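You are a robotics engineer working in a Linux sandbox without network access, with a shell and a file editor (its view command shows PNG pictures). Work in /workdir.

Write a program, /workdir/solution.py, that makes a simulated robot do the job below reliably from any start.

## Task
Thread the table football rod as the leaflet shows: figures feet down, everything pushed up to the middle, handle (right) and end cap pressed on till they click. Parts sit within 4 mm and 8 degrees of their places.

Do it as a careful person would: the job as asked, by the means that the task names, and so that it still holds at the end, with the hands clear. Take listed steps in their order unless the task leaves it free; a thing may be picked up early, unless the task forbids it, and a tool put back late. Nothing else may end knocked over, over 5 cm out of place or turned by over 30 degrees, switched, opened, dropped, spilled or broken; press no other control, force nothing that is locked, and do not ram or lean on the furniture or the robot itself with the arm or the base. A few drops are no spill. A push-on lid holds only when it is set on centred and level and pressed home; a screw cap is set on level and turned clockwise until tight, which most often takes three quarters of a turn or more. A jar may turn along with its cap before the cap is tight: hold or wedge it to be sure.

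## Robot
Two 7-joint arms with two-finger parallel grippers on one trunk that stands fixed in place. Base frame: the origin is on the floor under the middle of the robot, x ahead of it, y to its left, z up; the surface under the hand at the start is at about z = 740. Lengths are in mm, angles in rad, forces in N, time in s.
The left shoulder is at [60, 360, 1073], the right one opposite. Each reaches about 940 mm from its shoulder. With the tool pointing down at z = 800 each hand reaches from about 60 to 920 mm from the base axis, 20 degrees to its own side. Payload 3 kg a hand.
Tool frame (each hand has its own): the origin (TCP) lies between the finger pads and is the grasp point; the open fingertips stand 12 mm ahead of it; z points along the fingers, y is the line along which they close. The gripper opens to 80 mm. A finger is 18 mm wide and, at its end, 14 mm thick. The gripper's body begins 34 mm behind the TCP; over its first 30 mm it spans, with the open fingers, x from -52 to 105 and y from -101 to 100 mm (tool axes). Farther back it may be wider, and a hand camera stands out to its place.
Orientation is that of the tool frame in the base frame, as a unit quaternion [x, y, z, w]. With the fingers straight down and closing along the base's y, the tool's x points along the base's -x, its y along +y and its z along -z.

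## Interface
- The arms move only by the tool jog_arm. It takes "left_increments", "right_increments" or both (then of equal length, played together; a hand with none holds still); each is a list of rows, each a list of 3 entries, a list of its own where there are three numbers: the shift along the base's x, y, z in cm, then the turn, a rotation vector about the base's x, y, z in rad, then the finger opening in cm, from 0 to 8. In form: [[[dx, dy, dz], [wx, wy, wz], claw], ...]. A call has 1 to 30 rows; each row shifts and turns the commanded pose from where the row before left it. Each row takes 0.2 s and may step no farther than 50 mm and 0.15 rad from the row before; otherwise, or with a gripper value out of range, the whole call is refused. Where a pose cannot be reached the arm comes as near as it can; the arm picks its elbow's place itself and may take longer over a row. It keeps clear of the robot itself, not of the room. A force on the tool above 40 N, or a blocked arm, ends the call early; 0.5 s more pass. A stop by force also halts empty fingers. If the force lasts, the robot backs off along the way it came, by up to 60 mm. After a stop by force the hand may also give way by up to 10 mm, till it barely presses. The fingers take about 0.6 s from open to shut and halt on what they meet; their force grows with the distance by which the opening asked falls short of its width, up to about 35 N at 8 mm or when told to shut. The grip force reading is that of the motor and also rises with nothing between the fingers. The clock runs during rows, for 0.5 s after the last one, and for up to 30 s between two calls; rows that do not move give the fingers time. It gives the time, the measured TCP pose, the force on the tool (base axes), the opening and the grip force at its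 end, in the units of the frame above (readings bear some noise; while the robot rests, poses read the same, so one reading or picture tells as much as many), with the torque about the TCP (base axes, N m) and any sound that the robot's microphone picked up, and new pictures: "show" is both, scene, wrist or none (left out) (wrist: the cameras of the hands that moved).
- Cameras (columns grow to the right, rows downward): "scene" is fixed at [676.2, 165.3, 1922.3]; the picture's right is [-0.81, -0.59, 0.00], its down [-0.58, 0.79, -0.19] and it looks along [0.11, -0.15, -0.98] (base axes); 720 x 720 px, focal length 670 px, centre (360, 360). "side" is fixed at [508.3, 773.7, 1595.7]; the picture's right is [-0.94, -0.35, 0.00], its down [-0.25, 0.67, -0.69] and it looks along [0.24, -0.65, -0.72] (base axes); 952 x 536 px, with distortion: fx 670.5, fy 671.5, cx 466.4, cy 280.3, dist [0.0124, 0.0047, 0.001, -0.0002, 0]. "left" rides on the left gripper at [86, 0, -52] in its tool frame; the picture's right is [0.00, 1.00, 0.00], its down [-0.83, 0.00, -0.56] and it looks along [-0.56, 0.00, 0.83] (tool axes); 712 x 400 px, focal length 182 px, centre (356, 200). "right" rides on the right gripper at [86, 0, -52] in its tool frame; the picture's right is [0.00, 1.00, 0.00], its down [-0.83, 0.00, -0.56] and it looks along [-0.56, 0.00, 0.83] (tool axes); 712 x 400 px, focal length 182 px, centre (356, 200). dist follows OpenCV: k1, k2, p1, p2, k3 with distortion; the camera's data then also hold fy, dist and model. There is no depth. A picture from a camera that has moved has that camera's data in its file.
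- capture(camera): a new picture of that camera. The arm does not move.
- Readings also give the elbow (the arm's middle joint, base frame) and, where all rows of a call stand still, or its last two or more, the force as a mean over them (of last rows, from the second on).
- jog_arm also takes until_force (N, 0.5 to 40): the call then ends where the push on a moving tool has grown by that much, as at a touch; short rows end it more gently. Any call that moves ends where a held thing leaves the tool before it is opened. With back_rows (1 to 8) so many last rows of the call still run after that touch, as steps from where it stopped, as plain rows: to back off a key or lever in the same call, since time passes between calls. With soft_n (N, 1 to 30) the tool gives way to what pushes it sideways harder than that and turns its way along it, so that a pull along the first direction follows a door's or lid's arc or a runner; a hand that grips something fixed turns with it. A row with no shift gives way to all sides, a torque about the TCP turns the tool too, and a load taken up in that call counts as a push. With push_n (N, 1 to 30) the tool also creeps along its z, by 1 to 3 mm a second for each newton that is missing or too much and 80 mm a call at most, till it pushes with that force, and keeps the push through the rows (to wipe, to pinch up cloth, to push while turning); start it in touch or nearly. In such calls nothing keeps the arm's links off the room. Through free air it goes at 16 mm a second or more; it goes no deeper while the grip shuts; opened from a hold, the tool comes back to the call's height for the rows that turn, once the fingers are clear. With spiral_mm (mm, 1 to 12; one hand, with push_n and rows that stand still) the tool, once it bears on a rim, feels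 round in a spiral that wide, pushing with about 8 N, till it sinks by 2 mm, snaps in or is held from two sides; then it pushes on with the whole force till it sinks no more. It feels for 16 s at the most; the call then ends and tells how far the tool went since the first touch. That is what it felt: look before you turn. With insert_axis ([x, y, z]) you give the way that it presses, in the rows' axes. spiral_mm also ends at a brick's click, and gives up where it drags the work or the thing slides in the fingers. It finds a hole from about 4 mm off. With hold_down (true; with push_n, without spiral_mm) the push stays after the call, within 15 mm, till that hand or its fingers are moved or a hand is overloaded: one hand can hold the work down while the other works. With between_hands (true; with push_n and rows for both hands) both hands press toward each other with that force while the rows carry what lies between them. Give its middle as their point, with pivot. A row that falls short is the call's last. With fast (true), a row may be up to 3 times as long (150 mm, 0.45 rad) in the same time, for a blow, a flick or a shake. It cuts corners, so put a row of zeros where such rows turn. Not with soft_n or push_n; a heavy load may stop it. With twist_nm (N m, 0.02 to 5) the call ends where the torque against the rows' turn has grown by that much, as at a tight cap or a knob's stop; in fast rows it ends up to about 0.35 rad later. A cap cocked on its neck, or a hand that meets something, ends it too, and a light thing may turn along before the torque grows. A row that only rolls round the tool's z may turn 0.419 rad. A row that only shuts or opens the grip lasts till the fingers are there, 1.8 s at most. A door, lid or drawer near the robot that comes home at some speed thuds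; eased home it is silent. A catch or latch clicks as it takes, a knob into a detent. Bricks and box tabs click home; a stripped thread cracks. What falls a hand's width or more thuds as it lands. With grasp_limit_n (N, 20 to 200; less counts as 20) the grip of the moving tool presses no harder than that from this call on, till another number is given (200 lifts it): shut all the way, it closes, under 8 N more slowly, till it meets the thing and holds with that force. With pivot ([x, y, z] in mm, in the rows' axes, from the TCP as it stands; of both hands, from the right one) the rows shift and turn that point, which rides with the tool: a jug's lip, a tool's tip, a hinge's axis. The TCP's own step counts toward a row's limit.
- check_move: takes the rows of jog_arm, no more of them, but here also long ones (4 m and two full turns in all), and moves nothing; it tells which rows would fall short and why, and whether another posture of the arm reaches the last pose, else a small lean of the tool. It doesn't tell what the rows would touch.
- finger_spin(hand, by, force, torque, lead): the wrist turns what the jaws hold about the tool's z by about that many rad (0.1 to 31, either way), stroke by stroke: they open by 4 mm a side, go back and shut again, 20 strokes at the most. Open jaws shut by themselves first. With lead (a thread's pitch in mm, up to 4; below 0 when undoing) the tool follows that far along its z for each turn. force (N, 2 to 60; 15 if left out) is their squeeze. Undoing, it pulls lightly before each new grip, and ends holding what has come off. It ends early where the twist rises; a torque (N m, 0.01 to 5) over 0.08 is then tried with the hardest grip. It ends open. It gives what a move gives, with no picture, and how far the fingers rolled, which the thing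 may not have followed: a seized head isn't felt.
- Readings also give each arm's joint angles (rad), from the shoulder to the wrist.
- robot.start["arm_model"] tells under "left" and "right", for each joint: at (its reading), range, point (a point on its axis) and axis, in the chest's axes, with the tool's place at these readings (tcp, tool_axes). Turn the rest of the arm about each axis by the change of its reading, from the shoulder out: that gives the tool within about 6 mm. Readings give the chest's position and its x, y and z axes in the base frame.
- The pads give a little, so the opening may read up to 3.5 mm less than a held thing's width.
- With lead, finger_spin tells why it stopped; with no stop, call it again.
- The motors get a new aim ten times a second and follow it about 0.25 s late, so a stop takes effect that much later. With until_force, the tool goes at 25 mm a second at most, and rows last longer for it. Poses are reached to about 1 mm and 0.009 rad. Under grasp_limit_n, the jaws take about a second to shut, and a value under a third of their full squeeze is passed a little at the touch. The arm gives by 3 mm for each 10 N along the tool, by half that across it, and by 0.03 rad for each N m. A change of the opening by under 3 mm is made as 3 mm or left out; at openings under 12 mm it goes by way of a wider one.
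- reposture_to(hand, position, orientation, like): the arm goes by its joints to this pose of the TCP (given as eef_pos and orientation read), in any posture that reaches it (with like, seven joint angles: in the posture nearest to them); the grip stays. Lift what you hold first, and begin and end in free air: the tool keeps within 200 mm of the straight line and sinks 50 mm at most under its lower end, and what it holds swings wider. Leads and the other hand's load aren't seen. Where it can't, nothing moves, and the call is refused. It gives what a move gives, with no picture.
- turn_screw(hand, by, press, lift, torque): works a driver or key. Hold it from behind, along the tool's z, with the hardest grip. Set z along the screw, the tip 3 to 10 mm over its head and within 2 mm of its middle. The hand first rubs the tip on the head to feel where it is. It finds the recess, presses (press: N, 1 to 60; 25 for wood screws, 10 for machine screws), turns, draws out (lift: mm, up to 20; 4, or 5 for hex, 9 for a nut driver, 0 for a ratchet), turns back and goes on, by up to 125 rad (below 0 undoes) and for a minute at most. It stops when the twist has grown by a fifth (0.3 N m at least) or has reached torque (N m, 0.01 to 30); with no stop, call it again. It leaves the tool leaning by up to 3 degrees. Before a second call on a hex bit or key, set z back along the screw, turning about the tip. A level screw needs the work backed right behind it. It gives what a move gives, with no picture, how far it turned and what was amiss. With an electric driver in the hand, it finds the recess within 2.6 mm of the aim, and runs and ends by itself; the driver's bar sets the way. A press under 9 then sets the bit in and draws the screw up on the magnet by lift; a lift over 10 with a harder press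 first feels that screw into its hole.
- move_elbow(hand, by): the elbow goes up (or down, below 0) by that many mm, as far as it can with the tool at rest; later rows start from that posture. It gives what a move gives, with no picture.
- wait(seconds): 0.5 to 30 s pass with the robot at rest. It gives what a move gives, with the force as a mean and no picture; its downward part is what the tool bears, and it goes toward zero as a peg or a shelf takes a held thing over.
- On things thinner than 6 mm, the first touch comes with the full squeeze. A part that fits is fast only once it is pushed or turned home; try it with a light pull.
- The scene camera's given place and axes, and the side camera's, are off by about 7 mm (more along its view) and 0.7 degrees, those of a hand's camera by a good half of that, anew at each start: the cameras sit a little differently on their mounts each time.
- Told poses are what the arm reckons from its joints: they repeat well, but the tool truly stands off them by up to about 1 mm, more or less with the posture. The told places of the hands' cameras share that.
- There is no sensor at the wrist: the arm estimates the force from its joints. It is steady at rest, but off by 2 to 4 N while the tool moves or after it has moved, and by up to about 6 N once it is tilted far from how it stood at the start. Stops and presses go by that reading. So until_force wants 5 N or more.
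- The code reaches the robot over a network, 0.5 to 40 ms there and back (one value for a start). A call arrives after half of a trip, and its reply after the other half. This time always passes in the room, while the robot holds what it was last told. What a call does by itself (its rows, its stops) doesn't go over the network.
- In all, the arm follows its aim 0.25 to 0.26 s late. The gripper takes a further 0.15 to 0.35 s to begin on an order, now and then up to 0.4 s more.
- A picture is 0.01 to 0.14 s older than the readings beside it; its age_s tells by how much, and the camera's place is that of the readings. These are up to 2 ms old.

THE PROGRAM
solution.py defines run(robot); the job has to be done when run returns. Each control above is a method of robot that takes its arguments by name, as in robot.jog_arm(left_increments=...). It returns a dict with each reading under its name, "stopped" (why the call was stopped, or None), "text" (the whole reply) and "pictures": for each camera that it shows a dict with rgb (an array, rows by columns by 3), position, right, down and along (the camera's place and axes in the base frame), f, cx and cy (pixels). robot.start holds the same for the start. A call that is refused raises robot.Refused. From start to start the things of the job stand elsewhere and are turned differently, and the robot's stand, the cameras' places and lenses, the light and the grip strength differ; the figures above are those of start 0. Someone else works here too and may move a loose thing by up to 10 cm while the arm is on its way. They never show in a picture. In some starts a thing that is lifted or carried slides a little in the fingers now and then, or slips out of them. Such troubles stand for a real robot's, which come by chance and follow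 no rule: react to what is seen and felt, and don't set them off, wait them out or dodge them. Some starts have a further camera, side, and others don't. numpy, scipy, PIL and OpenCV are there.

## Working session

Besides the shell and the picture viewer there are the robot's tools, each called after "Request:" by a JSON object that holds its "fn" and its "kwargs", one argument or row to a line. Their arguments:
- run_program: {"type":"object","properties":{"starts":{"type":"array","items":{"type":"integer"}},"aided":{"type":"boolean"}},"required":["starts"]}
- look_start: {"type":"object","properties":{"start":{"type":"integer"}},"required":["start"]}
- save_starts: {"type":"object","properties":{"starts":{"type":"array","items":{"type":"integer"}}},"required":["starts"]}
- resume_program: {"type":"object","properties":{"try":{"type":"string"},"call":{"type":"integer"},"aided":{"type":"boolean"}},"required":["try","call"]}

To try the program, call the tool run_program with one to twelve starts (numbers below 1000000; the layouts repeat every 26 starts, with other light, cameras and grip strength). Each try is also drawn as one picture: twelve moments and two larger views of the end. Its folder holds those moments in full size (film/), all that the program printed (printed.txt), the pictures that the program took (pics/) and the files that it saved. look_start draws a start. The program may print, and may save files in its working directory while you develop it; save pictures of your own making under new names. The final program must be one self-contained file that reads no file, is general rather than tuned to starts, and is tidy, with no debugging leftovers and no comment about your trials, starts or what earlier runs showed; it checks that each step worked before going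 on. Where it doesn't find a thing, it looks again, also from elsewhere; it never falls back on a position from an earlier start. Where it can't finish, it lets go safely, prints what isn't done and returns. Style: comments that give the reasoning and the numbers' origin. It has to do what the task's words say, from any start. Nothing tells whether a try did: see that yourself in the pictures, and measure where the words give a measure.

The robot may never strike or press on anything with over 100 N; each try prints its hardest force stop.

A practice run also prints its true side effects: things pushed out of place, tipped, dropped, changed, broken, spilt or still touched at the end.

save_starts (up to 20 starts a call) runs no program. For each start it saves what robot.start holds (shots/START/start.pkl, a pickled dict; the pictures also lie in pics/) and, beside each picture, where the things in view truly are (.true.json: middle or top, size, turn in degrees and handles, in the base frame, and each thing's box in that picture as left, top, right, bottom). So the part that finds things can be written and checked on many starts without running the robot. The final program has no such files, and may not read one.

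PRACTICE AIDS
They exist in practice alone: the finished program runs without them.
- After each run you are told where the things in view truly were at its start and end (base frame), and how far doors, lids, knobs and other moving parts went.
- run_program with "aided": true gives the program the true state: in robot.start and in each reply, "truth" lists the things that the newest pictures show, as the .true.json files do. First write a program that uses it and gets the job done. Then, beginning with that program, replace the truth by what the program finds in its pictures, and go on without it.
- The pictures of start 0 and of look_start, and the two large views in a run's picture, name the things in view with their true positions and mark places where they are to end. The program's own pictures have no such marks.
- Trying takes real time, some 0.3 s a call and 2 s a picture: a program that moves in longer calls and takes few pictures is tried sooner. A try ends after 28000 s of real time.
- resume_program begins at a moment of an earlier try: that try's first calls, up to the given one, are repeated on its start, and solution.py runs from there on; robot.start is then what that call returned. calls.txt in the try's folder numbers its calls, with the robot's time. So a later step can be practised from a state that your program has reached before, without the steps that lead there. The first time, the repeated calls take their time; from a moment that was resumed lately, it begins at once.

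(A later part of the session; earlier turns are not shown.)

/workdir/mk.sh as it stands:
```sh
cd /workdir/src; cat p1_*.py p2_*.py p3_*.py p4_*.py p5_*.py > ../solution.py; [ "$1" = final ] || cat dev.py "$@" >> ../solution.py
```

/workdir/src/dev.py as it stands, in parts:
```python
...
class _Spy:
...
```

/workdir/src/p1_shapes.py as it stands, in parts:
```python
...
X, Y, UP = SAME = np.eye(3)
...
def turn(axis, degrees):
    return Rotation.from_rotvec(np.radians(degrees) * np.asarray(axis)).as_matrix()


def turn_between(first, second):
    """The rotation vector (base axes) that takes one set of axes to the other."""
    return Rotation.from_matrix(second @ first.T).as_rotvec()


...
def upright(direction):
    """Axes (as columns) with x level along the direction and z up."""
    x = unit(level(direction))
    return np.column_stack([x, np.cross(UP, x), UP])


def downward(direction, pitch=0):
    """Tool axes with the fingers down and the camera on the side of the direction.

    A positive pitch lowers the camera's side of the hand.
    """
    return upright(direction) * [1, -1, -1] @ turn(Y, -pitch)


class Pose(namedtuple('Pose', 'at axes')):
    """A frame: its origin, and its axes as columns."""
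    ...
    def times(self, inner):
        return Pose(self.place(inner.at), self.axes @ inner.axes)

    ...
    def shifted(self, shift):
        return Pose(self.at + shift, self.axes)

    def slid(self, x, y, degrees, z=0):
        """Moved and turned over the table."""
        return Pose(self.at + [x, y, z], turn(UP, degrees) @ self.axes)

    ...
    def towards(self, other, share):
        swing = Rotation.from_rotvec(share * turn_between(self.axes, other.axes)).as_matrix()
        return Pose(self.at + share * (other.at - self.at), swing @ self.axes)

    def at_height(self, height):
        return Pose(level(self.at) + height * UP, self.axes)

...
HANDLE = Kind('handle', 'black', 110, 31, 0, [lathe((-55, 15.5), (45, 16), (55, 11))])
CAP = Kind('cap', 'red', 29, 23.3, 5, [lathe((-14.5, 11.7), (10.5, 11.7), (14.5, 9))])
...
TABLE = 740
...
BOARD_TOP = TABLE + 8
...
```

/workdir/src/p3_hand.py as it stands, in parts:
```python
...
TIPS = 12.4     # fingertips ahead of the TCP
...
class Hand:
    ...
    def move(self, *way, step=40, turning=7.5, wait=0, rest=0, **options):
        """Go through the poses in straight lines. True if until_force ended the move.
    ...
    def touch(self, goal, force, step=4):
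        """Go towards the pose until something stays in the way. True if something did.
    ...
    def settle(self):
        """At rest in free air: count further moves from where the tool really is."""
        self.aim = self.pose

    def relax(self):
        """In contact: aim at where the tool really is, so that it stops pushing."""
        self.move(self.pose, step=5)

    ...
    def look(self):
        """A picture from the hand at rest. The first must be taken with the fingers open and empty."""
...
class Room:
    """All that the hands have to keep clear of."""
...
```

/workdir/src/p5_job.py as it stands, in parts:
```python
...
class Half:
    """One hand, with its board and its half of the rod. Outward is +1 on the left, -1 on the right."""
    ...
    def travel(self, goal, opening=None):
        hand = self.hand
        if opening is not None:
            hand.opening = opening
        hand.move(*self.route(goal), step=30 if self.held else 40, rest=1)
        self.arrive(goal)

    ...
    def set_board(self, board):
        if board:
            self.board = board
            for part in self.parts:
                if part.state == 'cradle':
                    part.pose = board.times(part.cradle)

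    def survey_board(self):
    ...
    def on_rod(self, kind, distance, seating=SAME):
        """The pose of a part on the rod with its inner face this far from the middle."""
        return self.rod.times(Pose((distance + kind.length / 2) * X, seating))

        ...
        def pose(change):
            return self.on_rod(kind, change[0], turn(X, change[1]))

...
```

View /workdir/v/a.png

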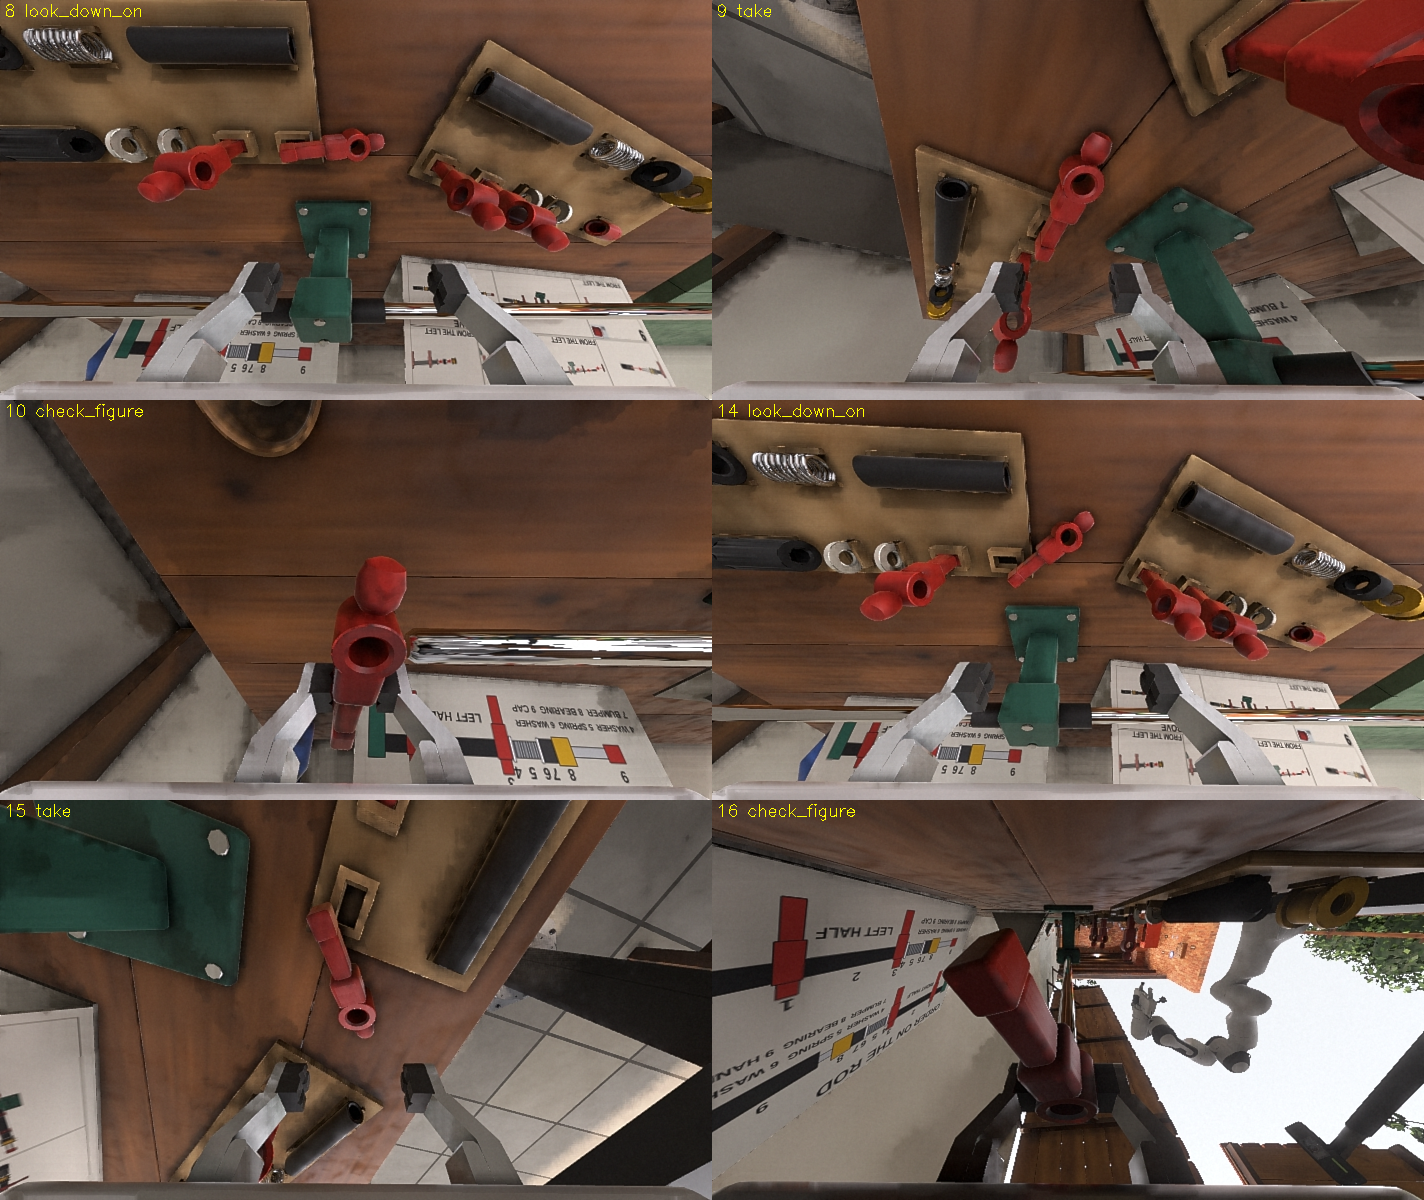

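```bash
cd /workdir && cat base.py e11.py | head -80; cat lib0.py | head -50; grep -n "drag_board\|!!" runs/019_*/notes.txt | cut -c1-200 | head -20; sed -n 1,40p runs/023_start205/printed.txt | cut -c1-250
```

```text
import numpy as np, pickle
from scipy.spatial.transform import Rotation as Rot
np.set_printoptions(precision=1,suppress=True,linewidth=200)
def ori(xdir_deg,pitch=0,roll=0):
    a=np.radians(xdir_deg); x=np.array([np.cos(a),np.sin(a),0]); z=np.array([0,0,-1.]); y=np.cross(z,x)
    R=np.c_[x,y,z]
    return R@Rot.from_euler('X',roll,degrees=True).as_matrix()@Rot.from_euler('Y',-pitch,degrees=True).as_matrix()
LOG=[]
STD={'time','left_eef_pos','left_orientation','left_contact_force','left_wrist_torque','left_gripper_width','left_grip_force','left_joint angles','left_elbow','right_eef_pos','right_orientation','right_contact_force','right_wrist_torque','right_gripper_width','right_grip_force','right_joint angles','right_elbow','chest position','chest axes','truth','pictures','text','stopped','left_mean force','right_mean force'}
class Arm:
    def __init__(s,robot,h):
        s.r=robot;s.h=h;s.take(robot.start);s.g=s.w;s.c=s.p.copy();s.C=s.R.copy()
    def take(s,o):
        s.o=o;s.p=np.array(o[s.h+'_eef_pos']);s.R=Rot.from_quat(o[s.h+'_orientation']).as_matrix()
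        s.f=np.array(o[s.h+'_contact_force']);s.w=o[s.h+'_gripper_width'];s.t=np.array(o[s.h+'_wrist_torque'])
    def go(s,p=None,R=None,g=None,step=40,n=1,tag='',still=0,**k):
        p=s.c if p is None else np.array(p,float);R=s.C if R is None else R
        if g is not None: s.g=g
        d=p-s.c;w=Rot.from_matrix(R@s.C.T).as_rotvec();G=float(np.clip(s.g/10,0,8))
        n=int(max(n,np.ceil(np.linalg.norm(d)/step),np.ceil(np.linalg.norm(w)/.13)))
        if n+still>30:
            m=(n+1)//2; o=s.go(s.c+d*m/n,Rot.from_rotvec(w*m/n).as_matrix()@s.C,step=step,**k)
            return o if o['stopped'] else s.go(p,R,step=step,tag=tag,still=still,**k)
        o=s.r.jog_arm(**{s.h+'_increments':[[list(d/n/10),list(w/n),G]]*n+[[[0,0,0],[0,0,0],G]]*still},**k);s.take(o)
        if not o['stopped']: s.c=p.copy();s.C=R
        elif "row's line" in o['stopped'] and d@d>0:
            u=(s.p-s.c)@d/(d@d);s.c=s.c+u*d;s.C=Rot.from_rotvec(w*u).as_matrix()@s.C
        else: s.c=s.p.copy();s.C=s.R.copy()
        if tag or o['stopped']:
            ex=[l for l in o['text'].split('\n') if l.split(':')[0] not in STD and 'joints allow' not in l]
            print(f"{tag} t={o['time']:.1f} c={s.c} p={s.p} f={s.f} tq={np.round(s.t*100)} w={s.w} gf={o[s.h+'_grip_force']}",[e[:75] for e in ex])
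        return o
    def sync(s): s.c=s.p.copy();s.C=s.R.copy()
    def snap(s,tag,cam=None):
        o=s.r.capture(camera=cam or s.h)
        pic=o['pictures'][cam or s.h]
        with open('log.pkl','ab') as f: pickle.dump(dict(tag=tag,pic=pic,p=s.p.copy(),R=s.R.copy(),w=s.w,hand=s.h,truth=o.get('truth')),f)
        return o.get('truth')
def dump(): pickle.dump(LOG,open('log.pkl','wb'))
def near(t,p):
    x=min(t,key=lambda x:np.linalg.norm(np.array(x['centre'])-p)); return x['name'],x['centre'],x['yaw'],x['tilt']
def run(robot):
    a=Arm(robot,'right')
    print(a.p)
    for i in range(6):
        t=a.snap(f's{i}','scene')
        print([(x['centre'],x['yaw'],x['tilt']) for x in t if 'bearing' in x['name']][:1])
        if i<5: robot.jog_arm(right_increments=[[[0,0,0],[0,0,0],0]]) if i>1 else __import__('time').sleep(.25)
import pickle, numpy as np, cv2, json
def load(i): return pickle.load(open(f'/workdir/shots/{i}/start.pkl','rb'))
def proj(p,X):
    X=np.asarray(X,float)-p['position']
    x=X@p['right'];y=X@p['down'];z=X@p['along']
    u=x/z;v=y/z
    if 'dist' in p:
        k1,k2,p1,p2,k3=p['dist'];r2=u*u+v*v;g=1+k1*r2+k2*r2**2+k3*r2**3
        u,v=u*g+2*p1*u*v+p2*(r2+2*u*u),v*g+p1*(r2+2*v*v)+2*p2*u*v
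    return np.stack([p['cx']+p['f']*u,p['cy']+p.get('fy',p['f'])*v],-1)
def ortho(p,z,x0,x1,y0,y1,s=1.):
    xs=np.arange(x1,x0,-1/s);ys=np.arange(y1,y0,-1/s)
    X,Y=np.meshgrid(xs,ys,indexing='ij')
    uv=proj(p,np.stack([X,Y,np.full_like(X,z)],-1)).astype(np.float32)
    return cv2.remap(p['rgb'],uv[...,0]-.5,uv[...,1]-.5,cv2.INTER_CUBIC)

def log(run):
    import glob
    d=glob.glob(f'/workdir/runs/{int(run):03d}_*')[0] if not isinstance(run,str) or run.isdigit() else run
    L=[]
    with open(d+'/log.pkl','rb') as f:
        while True:
            try: x=pickle.load(f)
            except EOFError: break
            L+=x if isinstance(x,list) else [x]
    return L
runs/019_start202/notes.txt:40:[135 194]   !! pick stopped in row 4 (right hand): the held thing left the tool; the commanded pose is now the measured one None
runs/019_start202/notes.txt:79:[234 321]   !! press_on None snap
runs/019_start202/notes.txt:101:[312 441]   !! grip stopped in row 1 (left hand): the force on the tool passed its limit at 40 N (the readings are from after the  None
runs/019_start202/notes.txt:163:[476 660]   !! press_on None snap
runs/019_start202/notes.txt:169:[488 677]   !! touch stopped in row 8 (left hand): the force on the tool passed its limit at 40 N (the readings are from after the  None
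runs/019_start203/notes.txt:78:[241 326]   !! press_on None snap
runs/019_start203/notes.txt:158:[481 655]   !! press_on None snap
runs/019_start204/notes.txt:77:[239 318]   !! press_on None snap
runs/019_start204/notes.txt:157:[480 645]   !! press_on None snap
runs/019_start205/notes.txt:17:[68 104]   !! pick stopped in row 2 (right hand): the held thing left the tool; the commanded pose is now the measured one None
runs/019_start205/notes.txt:95:[287 390]   !! press_on None snap
runs/019_start205/notes.txt:108:[341 474]   !! travel stopped in row 4 (left hand): the held thing left the tool; the commanded pose is now the measured one thud
runs/019_start205/notes.txt:135:[410 571]   !! push_home stopped in row 14 (left hand): the held thing left the tool; the commanded pose is now the measured one None
runs/019_start205/notes.txt:181:[541 741]   !! press_on None snap
runs/019_start206/notes.txt:78:[243 329]   !! press_on None snap
runs/019_start206/notes.txt:155:[481 656]   !! pick stopped in row 2 (left hand): the held thing left the tool; the commanded pose is now the measured one None
runs/019_start207/notes.txt:78:[242 328]   !! press_on None snap
runs/019_start207/notes.txt:161:[494 674]   !! press_on None snap
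runs/019_start207/notes.txt:167:[506 691]   !! touch stopped in row 7 (left hand): the force on the tool passed its limit at 40 N (the readings are from after the  None
runs/019_start208/notes.txt:78:[241 326]   !! press_on None snap
SKIP right figure the figure lies where the hand cannot take it
Traceback (most recent call last):
  File "solution.py", line 1537, in run
    _run(_Spy(robot))
    ~~~~^^^^^^^^^^^^^
  File "solution.py", line 1479, in run
    half.put_board_back()
    ~~~~~~~~~~~~~~~~~~~^^
  File "solution.py", line 1019, in put_board_back
    self.drag_board(board.towards(home, .88))     # short of it, to keep the hand off the rod
    ~~~~~~~~~~~~~~~^^^^^^^^^^^^^^^^^^^^^^^^^^
  File "solution.py", line 992, in drag_board
    hand.move(end, step=max(6, np.linalg.norm(end.at - start.at) / 25),
    ~~~~~~~~~^^^^^^^^^^^^^^^^^^^^^^^^^^^^^^^^^^^^^^^^^^^^^^^^^^^^^^^^^^
  File "solution.py", line 556, in move
    raise Trouble(stopped)
<run_path>.Trouble: stopped in row 3 (left hand): the force on the tool passed its limit at 40 N (the readings are from after the stop); the commanded pose is now the measured one
```

```bash
cd /workdir && cat > src/x_head.py <<'EOF'
# ---- experiment harness (resumed tries)
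def harness(robot, rod_at, rod_deg):
    robot = _Spy(robot)
    st = dict(robot.start); st['pictures'] = {}
    for s in 'left', 'right': st['pictures'].update(robot.capture(camera=s)['pictures'])
    robot.start = st
    room = Room()
    right, left = Half(robot, room, 'right', -1, HANDLE), Half(robot, room, 'left', 1, CAP)
    room.rod = Pose(np.array(rod_at, float), turn(UP, -rod_deg) @ upright(Y)); room.stand = room.rod.at_height(TABLE)
    for half in room.halves: half.rod = Pose(room.rod.at, upright(half.outward * room.rod.axes[:, 0]))
    return robot, room, right, left
EOF
cat > src/x1.py <<'EOF'
def run(robot):
    robot, room, h, left = harness(robot, [819.2, 81, 854.6], .09)
    hand = h.hand
    for p in h.parts: p.state = 'home'; p.pose = h.on_rod(p.kind, p.seat)
    h.set_board(Pose(np.array([643.8, -167.2, BOARD_TOP]), h.rod.axes))
    h.survey_board()
    for deep, way in (3, 40), (5, -40), (7, 40), (5, -40):
        board = h.board
        goal = board.slid(way, 0, way / 5)
        press = Pose(np.array([-10, 7 * h.outward, TIPS]), downward(h.outward * Y, 6))
        h.travel(board.times(press).shifted(30 * UP), 80)
        f0 = hand.force
        hand.touch(board.times(press).shifted(-8 * UP), 6)
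        print('touch', hand.pose.at, hand.aim.at, f0, hand.force)
        hand.move(hand.aim.shifted(-deep * UP), step=3, rest=2)
        print('pressed', hand.pose.at, hand.aim.at, hand.force)
        end = goal.times(press).at_height(hand.aim.at[2])
        start = hand.aim
        for k in .5, 1:
            hand.move(start.towards(end, k), step=6, turning=1.4)
            print('   ', hand.pose.at, hand.aim.at, hand.force)
        hand.move(hand.aim.shifted(45 * UP), step=15, rest=2); hand.settle()
        h.survey_board()
        print('deep', deep, 'moved', h.board.at - board.at, 'asked', goal.at - board.at, np.degrees(turn_between(board.axes, h.board.axes)), way / 5)
EOF
sh mk.sh x_head.py x1.py
```

```text
(no output)
```

Request:
{"fn": "resume_program", "kwargs": {
  "try": "023_start210",
  "call": 205
}}

```text
start 210: the program crashed; ended at 327 s after 9 calls; force stops 1, the hardest at 42 N; side effects: rod board right is still touched; picture: runs/024_start210/film.png
truly, at the start (base frame, mm): football figure middle [723.0, -6.0, 800.0], turned -74.0 degrees; spacer tube middle [662.0, -71.0, 759.0], turned -74.0 degrees; football figure middle [739.0, -64.0, 800.0], turned -74.0 degrees; nylon washer middle [754.0, -117.0, 763.0], turned -74.0 degrees; buffer spring middle [694.0, -181.0, 758.0], turned -74.0 degrees; nylon washer middle [767.0, -162.0, 763.0], turned -74.0 degrees; rubber bumper middle [712.0, -246.0, 762.0], turned -74.0 degrees; rod bearing middle [730.0, -306.0, 765.0], turned -74.0 degrees; football figure middle [701.0, 193.0, 800.0], turned -109.0 degrees; spacer tube middle [644.0, 260.0, 759.0], turned -109.0 degrees; football figure middle [721.0, 250.0, 800.0], turned -109.0 degrees; nylon washer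 middle [739.0, 302.0, 763.0], turned -109.0 degrees; buffer spring middle [681.0, 369.0, 758.0], turned -109.0 degrees; nylon washer middle [754.0, 346.0, 763.0], turned -109.0 degrees; rubber bumper middle [703.0, 433.0, 762.0], turned -109.0 degrees; rod bearing middle [723.0, 492.0, 765.0], turned -109.0 degrees
truly, at the end (base frame, mm): football figure middle [820.0, 10.0, 834.0], turned -90.0 degrees; spacer tube middle [820.0, -59.0, 854.0], turned -90.0 degrees; football figure middle [820.0, -129.0, 834.0], turned -90.0 degrees; nylon washer middle [820.0, -144.0, 854.0], turned -90.0 degrees; buffer spring middle [820.0, -166.0, 854.0], turned -90.0 degrees; nylon washer middle [820.0, -189.0, 854.0], turned -90.0 degrees; rubber bumper middle [820.0, -202.0, 854.0], turned -90.0 degrees; rod bearing middle [820.0, -228.0, 854.0], turned -90.0 degrees; football figure middle [701.0, 193.0, 800.0], turned -109.0 degrees; spacer tube middle [644.0, 260.0, 759.0], turned -109.0 degrees; football figure middle [721.0, 250.0, 800.0], turned -109.0 degrees; nylon washer middle [739.0, 302.0, 763.0], turned -109.0 degrees; buffer spring middle [681.0, 369.0, 758.0], turned -109.0 degrees; nylon washer middle [754.0, 346.0, 763.0], turned -109.0 degrees; rubber bumper middle [703.0, 433.0, 762.0], turned -109.0 degrees; rod bearing middle [723.0, 492.0, 765.0], turned -109.0 degrees
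touch [ 637.4 -156.8  761. ] [ 637.1 -156.6  761. ] [-1.8  1.9  0.9] [-2.6  1.2  0.3]
pressed [ 637.9 -156.4  760.7] [ 637.1 -156.6  758. ] [-4.3  0.7  7.6]
Traceback (most recent call last):
  File "solution.py", line 1568, in run
    hand.move(start.towards(end, k), step=6, turning=1.4)
    ~~~~~~~~~^^^^^^^^^^^^^^^^^^^^^^^^^^^^^^^^^^^^^^^^^^^^
  File "solution.py", line 556, in move
    raise Trouble(stopped)
<run_path>.Trouble: stopped in row 3 (right hand): the force on the tool passed its limit at 42 N (the readings are from after the stop); the commanded pose is now the measured one
```

```bash
cd /workdir && cat > src/x1.py <<'EOF'
def run(robot):
    robot, room, h, left = harness(robot, [819.2, 81, 854.6], .09)
    hand = h.hand
    for p in h.parts: p.state = 'home'; p.pose = h.on_rod(p.kind, p.seat)
    h.set_board(Pose(np.array([643.8, -167.2, BOARD_TOP]), h.rod.axes))
    h.survey_board()
    for deep, way in (3, 1), (3, -1), (6, 1):
        board = h.board
        press = Pose(np.array([-10, 7 * h.outward, TIPS]), downward(h.outward * Y, 6))
        h.travel(board.times(press).shifted(30 * UP), 80)
        f0 = hand.force
        hand.touch(board.times(press).shifted(-8 * UP), 6)
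        print('touch', hand.pose.at, hand.aim.at, f0, hand.force)
        try:
            hand.move(hand.aim.shifted(-deep * UP), step=3, rest=2)
            print('pressed', hand.pose.at, hand.aim.at, hand.force)
            for k in range(7):
                hand.move(hand.aim.shifted(way * 3 * X), step=6)
                print('   ', hand.pose.at, hand.aim.at, hand.force)
        except Trouble as e: print(e, hand.pose.at, hand.force)
        hand.move(hand.aim.shifted(45 * UP), step=15, rest=2); hand.settle()
        h.survey_board()
        print('deep', deep, 'moved', h.board.at - board.at, np.degrees(turn_between(board.axes, h.board.axes)))
EOF
sh mk.sh x_head.py x1.py
```

```text
(no output)
```

Request:
{"fn": "resume_program", "kwargs": {
  "try": "023_start210",
  "call": 205
}}

```text
start 210: the program crashed; ended at 323 s after 6 calls; force stops 1, the hardest at 40 N; side effects: rod board right is still touched; picture: runs/025_start210/film.png
truly, at the start (base frame, mm): football figure middle [723.0, -6.0, 800.0], turned -74.0 degrees; spacer tube middle [662.0, -71.0, 759.0], turned -74.0 degrees; football figure middle [739.0, -64.0, 800.0], turned -74.0 degrees; nylon washer middle [754.0, -117.0, 763.0], turned -74.0 degrees; buffer spring middle [694.0, -181.0, 758.0], turned -74.0 degrees; nylon washer middle [767.0, -162.0, 763.0], turned -74.0 degrees; rubber bumper middle [712.0, -246.0, 762.0], turned -74.0 degrees; rod bearing middle [730.0, -306.0, 765.0], turned -74.0 degrees; football figure middle [701.0, 193.0, 800.0], turned -109.0 degrees; spacer tube middle [644.0, 260.0, 759.0], turned -109.0 degrees; football figure middle [721.0, 250.0, 800.0], turned -109.0 degrees; nylon washer middle [739.0, 302.0,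 763.0], turned -109.0 degrees; buffer spring middle [681.0, 369.0, 758.0], turned -109.0 degrees; nylon washer middle [754.0, 346.0, 763.0], turned -109.0 degrees; rubber bumper middle [703.0, 433.0, 762.0], turned -109.0 degrees; rod bearing middle [723.0, 492.0, 765.0], turned -109.0 degrees
truly, at the end (base frame, mm): football figure middle [820.0, 10.0, 834.0], turned -90.0 degrees; spacer tube middle [820.0, -59.0, 854.0], turned -90.0 degrees; football figure middle [820.0, -129.0, 834.0], turned -90.0 degrees; nylon washer middle [820.0, -144.0, 854.0], turned -90.0 degrees; buffer spring middle [820.0, -166.0, 854.0], turned -90.0 degrees; nylon washer middle [820.0, -189.0, 854.0], turned -90.0 degrees; rubber bumper middle [820.0, -202.0, 854.0], turned -90.0 degrees; rod bearing middle [820.0, -228.0, 854.0], turned -90.0 degrees; football figure middle [701.0, 193.0, 800.0], turned -109.0 degrees; spacer tube middle [644.0, 260.0, 759.0], turned -109.0 degrees; football figure middle [721.0, 250.0, 800.0], turned -109.0 degrees; nylon washer middle [739.0, 302.0, 763.0], turned -109.0 degrees; buffer spring middle [681.0, 369.0, 758.0], turned -109.0 degrees; nylon washer middle [754.0, 346.0, 763.0], turned -109.0 degrees; rubber bumper middle [703.0, 433.0, 762.0], turned -109.0 degrees; rod bearing middle [723.0, 492.0, 765.0], turned -109.0 degrees
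Traceback (most recent call last):
  File "solution.py", line 1560, in run
    hand.touch(board.times(press).shifted(-8 * UP), 6)
    ~~~~~~~~~~^^^^^^^^^^^^^^^^^^^^^^^^^^^^^^^^^^^^^^^^
  File "solution.py", line 565, in touch
    while self.move(goal, step=step, until_force=force):
          ~~~~~~~~~^^^^^^^^^^^^^^^^^^^^^^^^^^^^^^^^^^^^
  File "solution.py", line 556, in move
    raise Trouble(stopped)
<run_path>.Trouble: stopped in row 10 (right hand): the force on the tool passed its limit at 40 N (the readings are from after the stop); the commanded pose is now the measured one
```

```bash
cd /workdir && ls runs/025_start210/film runs/025_start210/pics; cat > src/x1.py <<'EOF'
def run(robot):
    robot, room, h, left = harness(robot, [819.2, 81, 854.6], .09)
    hand = h.hand
    for p in h.parts: p.state = 'home'; p.pose = h.on_rod(p.kind, p.seat)
    h.set_board(Pose(np.array([643.8, -167.2, BOARD_TOP]), h.rod.axes))
    h.survey_board()
    board = h.board
    for along, pitch, op in (-10, 6, 80), (-10, 6, 80), (-10, 0, 80), (-10, 0, 0), (40, 6, 80), (-10, 15, 80):
        press = Pose(np.array([along, 7 * h.outward, TIPS]), downward(h.outward * Y, pitch))
        h.travel(board.times(press).shifted(20 * UP), op)
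        print('---', along, pitch, op, hand.force)
        try:
            hand.move(board.times(press).shifted(3 * UP), step=6, rest=1)
            for k in range(5):
                hand.move(hand.aim.shifted(-1.5 * UP))
                print('   ', hand.pose.at, hand.aim.at[2], hand.force)
            hand.look()
        except Trouble as e: print(str(e)[:80], hand.pose.at, hand.force); hand.look()
        hand.move(hand.aim.shifted(25 * UP), step=15, rest=2); hand.settle()
EOF
sh mk.sh x_head.py x1.py
```

```text
runs/025_start210/film:
00_317s.png
01_317s.png
02_317s.png
03_317s.png
04_317s.png
05_317s.png
06_323s.png
07_323s.png
08_323s.png
09_323s.png
10_323s.png
11_323s.png

runs/025_start210/pics:
243_right.json
243_right.png
244_left.json
244_left.png
245_right.json
245_right.png
247_right.json
247_right.png
```

Request:
{"fn": "resume_program", "kwargs": {
  "try": "023_start210",
  "call": 205
}}

```text
start 210: the program ran to its end; ended at 364 s after 53 calls; force stops 2, the hardest at 40 N; side effects: none; picture: runs/026_start210/film.png
truly, at the start (base frame, mm): football figure middle [723.0, -6.0, 800.0], turned -74.0 degrees; spacer tube middle [662.0, -71.0, 759.0], turned -74.0 degrees; football figure middle [739.0, -64.0, 800.0], turned -74.0 degrees; nylon washer middle [754.0, -117.0, 763.0], turned -74.0 degrees; buffer spring middle [694.0, -181.0, 758.0], turned -74.0 degrees; nylon washer middle [767.0, -162.0, 763.0], turned -74.0 degrees; rubber bumper middle [712.0, -246.0, 762.0], turned -74.0 degrees; rod bearing middle [730.0, -306.0, 765.0], turned -74.0 degrees; football figure middle [701.0, 193.0, 800.0], turned -109.0 degrees; spacer tube middle [644.0, 260.0, 759.0], turned -109.0 degrees; football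 figure middle [721.0, 250.0, 800.0], turned -109.0 degrees; nylon washer middle [739.0, 302.0, 763.0], turned -109.0 degrees; buffer spring middle [681.0, 369.0, 758.0], turned -109.0 degrees; nylon washer middle [754.0, 346.0, 763.0], turned -109.0 degrees; rubber bumper middle [703.0, 433.0, 762.0], turned -109.0 degrees; rod bearing middle [723.0, 492.0, 765.0], turned -109.0 degrees
truly, at the end (base frame, mm): football figure middle [820.0, 10.0, 834.0], turned -90.0 degrees; spacer tube middle [820.0, -59.0, 854.0], turned -90.0 degrees; football figure middle [820.0, -129.0, 834.0], turned -90.0 degrees; nylon washer middle [820.0, -144.0, 854.0], turned -90.0 degrees; buffer spring middle [820.0, -166.0, 854.0], turned -90.0 degrees; nylon washer middle [820.0, -189.0, 854.0], turned -90.0 degrees; rubber bumper middle [820.0, -202.0, 854.0], turned -90.0 degrees; rod bearing middle [820.0, -228.0, 854.0], turned -90.0 degrees; football figure middle [701.0, 193.0, 800.0], turned -109.0 degrees; spacer tube middle [644.0, 260.0, 759.0], turned -109.0 degrees; football figure middle [721.0, 250.0, 800.0], turned -109.0 degrees; nylon washer middle [739.0, 302.0, 763.0], turned -109.0 degrees; buffer spring middle [681.0, 369.0, 758.0], turned -109.0 degrees; nylon washer middle [754.0, 346.0, 763.0], turned -109.0 degrees; rubber bumper middle [703.0, 433.0, 762.0], turned -109.0 degrees; rod bearing middle [723.0, 492.0, 765.0], turned -109.0 degrees
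--- -10 6 80 [-2.4  1.   0.3]
    [ 637.4 -156.7  761.8] 761.9 [-1.8  2.1  2.2]
    [ 637.5 -156.7  760.8] 760.4 [-2.1  2.   1.9]
    [ 637.7 -156.6  760.7] 758.9 [-2.9  1.3  6.2]
    [ 637.4 -156.7  760.8] 757.4 [-1.3  2.6  6.2]
    [ 637.9 -156.   760.8] 755.9 [-2.7  1.6  8.9]
--- -10 6 80 [-0.7  1.  -1.7]
    [ 637.  -157.2  762. ] 761.9 [-0.9  1.6  1.2]
    [ 637.1 -157.   760.8] 760.4 [-0.9  1.5  0.8]
stopped in row 1 (right hand): the force on the tool passed its limit at 40 N (t [ 637.2 -156.8  760.8] [0.  0.9 0.3]
--- -10 0 80 [-1.5  0.7  1.8]
    [ 636.5 -157.1  762.1] 761.9 [-2.1 -0.2  0.6]
    [ 636.6 -157.2  759.9] 760.4 [-2.3  0.   1.3]
    [ 636.8 -157.1  759.7] 758.9 [-2.5 -0.3  4.3]
    [ 636.9 -157.1  759.7] 757.4 [-4.  -0.7  6. ]
    [ 637.1 -157.1  759.7] 755.9 [-5.4 -1.4  9.9]
--- -10 0 0 [-0.8  1.1  0.1]
    [ 637.  -157.1  761.5] 761.9 [-1.4  0.2 -0.3]
    [ 636.9 -157.1  760.3] 760.4 [-1.9  0.4 -0.2]
    [ 637.1 -157.   759.7] 758.9 [-1.2  0.6  1.1]
    [ 637.1 -157.   759.7] 757.4 [-3.2  0.   4.5]
    [ 637.2 -157.   759.7] 755.9 [-4.6 -0.6  8.7]
--- 40 6 80 [-1.7  0.9 -0.3]
    [ 636.6 -207.1  761.7] 761.9 [-1.3  0.7  0. ]
stopped in row 1 (right hand): the force on the tool passed its limit at 40 N (t [ 636.6 -206.9  760.5] [-2.1 -0.1 -0.5]
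--- -10 15 80 [-0.9  2.5 -1.5]
    [ 637.3 -157.1  762.1] 761.9 [-0.9  1.5  0.4]
    [ 637.1 -156.9  761.9] 760.4 [-0.8  2.   3.9]
    [ 637.2 -156.9  761.9] 758.9 [-1.8  1.   6.7]
    [ 637.3 -156.9  761.9] 757.4 [-2.5  0.4  8.3]
    [ 637.5 -156.8  761.9] 755.9 [-0.8  1.1  8.9]
```

```bash
cd /workdir && grep -n "def put_board_back" -A32 old/src_019/*.py | cut -d- -f2- | cut -c1-170; grep -h "survey_board" runs/019_*/notes.txt | grep -v pic | awk '{print $3, $(NF-3), $(NF-2), $(NF-1), $NF}' | head -70 | paste - - - 
```

```text
old/src_019/p4_job.py:183:    def put_board_back(self):
184-        """Push the empty board back to its place, with the open fingertips at its near edge."""
185-        hand = self.hand
186-        for _ in range(4):
187-            self.survey_board()
188-            board, home = self.board, self.board_home
189-            if (np.linalg.norm(home.at - board.at) < 25
190-                    and np.linalg.norm(turn_between(board.axes, home.axes)) < np.radians(15)):
191-                return
192-            edge = Pose(np.array([0, self.outward * (BOARD_HALF[1] + PAD), TIPS - 5.5]),
193-                        downward(self.outward * Y))
194-            start, end = board.times(edge), board.towards(home, .93).times(edge)
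195-            behind = start.shifted(10 * start.axes[:, 0])
196-            self.travel(behind.back(30), 80)
197-            if hand.touch(behind, 6):
198-                hand.move(hand.aim.back(1.5))
199-            for pose in start, end:
200-                if hand.touch(pose.at_height(hand.aim.at[2]), 15):
201-                    break
202-            hand.move(hand.aim.shifted(6 * hand.aim.axes[:, 0]).back(35))
203-        raise Trouble('the board is not back in its place')
204-
205-    # ------------------------------------------------------------ a part's way to the rod
206-
207-    def on_rod(self, kind, distance, roll=0):
208-        """The pose of a part on the rod with its inner face this far from the middle."""
209-        return self.rod.times(Pose((distance + kind.length / 2) * X, turn(X, -self.outward * roll)))
210-
211-    def usual_grip(self, part):
212-        """From above, camera outward, the fingertips 2.5 mm over the cradles' 4 mm rails."""
213-        point = part.pose.place(part.kind.hold * X)
214-        height = point[2] + 4 if part.kind is FIGURE else BOARD_TOP + 6.5 + TIPS
215-        return Pose(point, downward(part.pose.axes[:, 0])).at_height(height)
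r 690.8 -106. ] 1.35	r [ 651. -102.9] -0.21	r [ 650.7 -102.4] -0.05
r [ 651.5 -102.6] 0.08	r [ 689.2 -103.7] 1.02	l board [740. 385.8] 0.90
l board [652. 385.8] 1.21	l board [652.4 385.6] 1.33	l board [651.6 385.9] 1.27
TROUBLE is no free way')	r [ 657.9 -107.2] 3.66	r [ 646.5 -109.5] 0.28
r 645.7 -109. ] 0.23	l board [717.8 355.6] 18.28	l board [648.2 356.5] 2.91
l board [647.9 357.1] 2.75	l board [718.5 356.7] 12.12	r [ 654.4 -147.6] 3.48
r [ 648.1 -148.7] 1.79	r [ 648.7 -149.8] 1.94	l board [713.7 350.5] -14.23
l board [645.2 346.9] -0.61	l board [644.8 346.6] -0.62	l board [712.1 347.8] -8.63
r [ 654.6 -101.8] -2.53	r [ 645.8 -102.1] -0.97	r [ 645.8 -102.3] -1.08
r [ 645.8 -101.9] -0.96	r [ 645.8 -101.7] -1.33	r [ 645.6 -102.5] -1.21
l board [724.7 358.5] 20.47	l board [646.7 359.6] 3.59	l board [646.8 359.5] 3.71
l board [646.4 358.4] 3.77	l board [646.6 358.7] 3.83	l board [719.6 356.4] 14.52
r [ 686.2 -103.6] 0.60	r [ 650.6 -101.6] 1.04	r [ 649.2 -102.1] 0.48
r [ 682.9 -100.9] 0.61	l board [731.2 341.2] 5.21	l board [647.2 342.5] -0.04
l board [647.2 342.9] 0.04	l board [647.4 343.1] 0.17	l board [723.6 341.4] 4.79
r [ 739. -132.] 18.46	r [ 647.8 -136.8] 1.09	r 646.8 -137. ] 1.36
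r [ 735.3 -132.4] 13.29	l board [743.3 369.4] 0.85	l board [645.9 370.7] -1.34
l board [645.8 370.2] -1.00	TROUBLE is no free way')	r 708.1 -169. ] -0.10
r [ 641.2 -166.3] -0.29	r [ 642.1 -166.4] -0.58	TROUBLE is no free way')
r [ 657.9 -109.1] 3.81	r [ 645.5 -109.8] 1.06	r [ 644.4 -109.8] 1.00
l board [651. 329.6] 1.44	l board [650.4 328.7] 1.42	r [ 724.4 -162.5] 15.57
r [ 642.8 -165.9] -0.55	r [ 642.1 -164.8] -0.23	r [ 720.6 -163.7] 10.58
l board [709.6 346.3] 18.68	l board [643.3 352.1] 1.55	l board [640.9 352.1] 0.92
l board [640.9 352.4] 0.98		
```

```bash
cd /workdir && sed -n 164,178p runs/023_start205/calls.txt; cat > src/x1.py <<'EOF'
def run(robot):
    robot, room, h, left = harness(robot, [819.4, 79.8, 854], .04)
    hand = h.hand; hand.opening = 0; hand.mount = np.array([86., 0, -52])
    p0 = hand.pose.at.copy()
    def say(t): print(t, hand.pose.at - p0, hand.aim.at - p0, hand.force, hand.width, np.degrees(turn_between(R0, hand.pose.axes)))
    R0 = hand.pose.axes
    say('start'); hand.look()
    hand.touch(hand.aim.shifted(19 * Y), 12); say('12')
    hand.relax(); say('relax')
    left_to_go = 19 - (hand.pose.at - p0)[1]
    hand.touch(hand.aim.shifted(left_to_go * Y), 24, step=3); say('24')
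    hand.relax(); say('relax'); hand.look()
    left_to_go = 19 - (hand.pose.at - p0)[1]
    hand.move(hand.aim.shifted(left_to_go * Y), step=2, soft_n=4); say('soft')
    hand.settle(); hand.look()
    print([(x['centre'], x['yaw'], x['tilt']) for x in robot.capture(camera='scene').get('truth', []) if 'figure' in x['name']])
EOF
sh mk.sh x_head.py x1.py
```

```text
164 217.8 s jog_arm
165 217.8 s capture
166 219.9 s jog_arm
167 221.0 s jog_arm
168 221.7 s jog_arm
169 222.5 s jog_arm
170 224.6 s jog_arm
171 225.9 s jog_arm
172 226.6 s jog_arm
173 227.9 s jog_arm
174 229.3 s jog_arm
175 230.0 s jog_arm
176 231.5 s jog_arm
177 233.2 s jog_arm
178 236.8 s jog_arm
```

Request:
{"fn": "resume_program", "kwargs": {
  "try": "023_start205",
  "call": 172,
  "aided": true
}}

```text
start 205: the program ran to its end; ended at 238 s after 13 calls; force stops 0; side effects: rod right player is still touched; picture: runs/027_start205/film.png
truly, at the start (base frame, mm): football figure middle [700.0, 46.0, 800.0], turned -92.0 degrees; spacer tube middle [622.0, 4.0, 759.0], turned -92.0 degrees; football figure middle [697.0, -14.0, 800.0], turned -92.0 degrees; nylon washer middle [695.0, -69.0, 763.0], turned -92.0 degrees; buffer spring middle [618.0, -111.0, 758.0], turned -92.0 degrees; nylon washer middle [694.0, -116.0, 763.0], turned -92.0 degrees; rubber bumper middle [615.0, -179.0, 762.0], turned -92.0 degrees; rod bearing middle [613.0, -241.0, 765.0], turned -92.0 degrees; football figure middle [711.0, 204.0, 800.0], turned -111.0 degrees; spacer tube middle [655.0, 272.0, 759.0], turned -111.0 degrees; football figure middle [732.0, 260.0, 800.0], turned -111.0 degrees; nylon washer middle [751.0, 311.0, 763.0], turned -111.0 degrees; buffer spring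 middle [696.0, 380.0, 758.0], turned -111.0 degrees; nylon washer middle [767.0, 355.0, 763.0], turned -111.0 degrees; rubber bumper middle [719.0, 444.0, 762.0], turned -111.0 degrees; rod bearing middle [741.0, 502.0, 765.0], turned -111.0 degrees
truly, at the end (base frame, mm): football figure middle [825.0, -309.0, 836.0], turned -91.0 degrees; spacer tube middle [619.0, 6.0, 759.0], turned -92.0 degrees; football figure middle [693.0, -12.0, 800.0], turned -92.0 degrees; nylon washer middle [691.0, -67.0, 764.0], turned -92.0 degrees; buffer spring middle [616.0, -109.0, 759.0], turned -92.0 degrees; nylon washer middle [690.0, -114.0, 764.0], turned -92.0 degrees; rubber bumper middle [612.0, -177.0, 763.0], turned -92.0 degrees; rod bearing middle [611.0, -239.0, 766.0], turned -92.0 degrees; football figure middle [711.0, 204.0, 800.0], turned -111.0 degrees; spacer tube middle [655.0, 272.0, 759.0], turned -111.0 degrees; football figure middle [732.0, 260.0, 800.0], turned -111.0 degrees; nylon washer middle [751.0, 311.0, 763.0], turned -111.0 degrees; buffer spring middle [696.0, 380.0, 758.0], turned -111.0 degrees; nylon washer middle [767.0, 355.0, 763.0], turned -111.0 degrees; rubber bumper middle [719.0, 444.0, 762.0], turned -111.0 degrees; rod bearing middle [741.0, 502.0, 765.0], turned -111.0 degrees
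start [0. 0. 0.] [0. 0. 0.] [-0.9 -2.3  1.7] 26.9 [0. 0. 0.]
12 [ 0.   0.1 -0.1] [0.  0.1 0. ] [ 1.7 -0.4 -1.5] 26.9 [ 0.1  0.1 -0.2]
relax [ 0.   0.1 -0.1] [ 0.   0.1 -0.1] [-0.3 -0.9  1. ] 26.9 [ 0.1 -0.  -0.1]
24 [ 0.   1.2 -0.6] [ 0.   1.2 -0.1] [-3.3 -4.4 -1.1] 26.9 [-0.3  0.4 -0.9]
relax [ 0.   1.2 -0.6] [ 0.   1.2 -0.6] [-1.2 -1.6  1.3] 26.9 [-0.2  0.3 -0.8]
soft [-0.2 15.6 -3. ] [ 0.  19.  -0.6] [ 3.6 -6.6 -5.5] 26.9 [-0.   0.5 -1.1]
[([825.0, -309.0, 836.0], -91.0, 16), ([693.0, -12.0, 800.0], -92.0, 0), ([711.0, 204.0, 800.0], -111.0, 0), ([732.0, 260.0, 800.0], -111.0, 0)]
```

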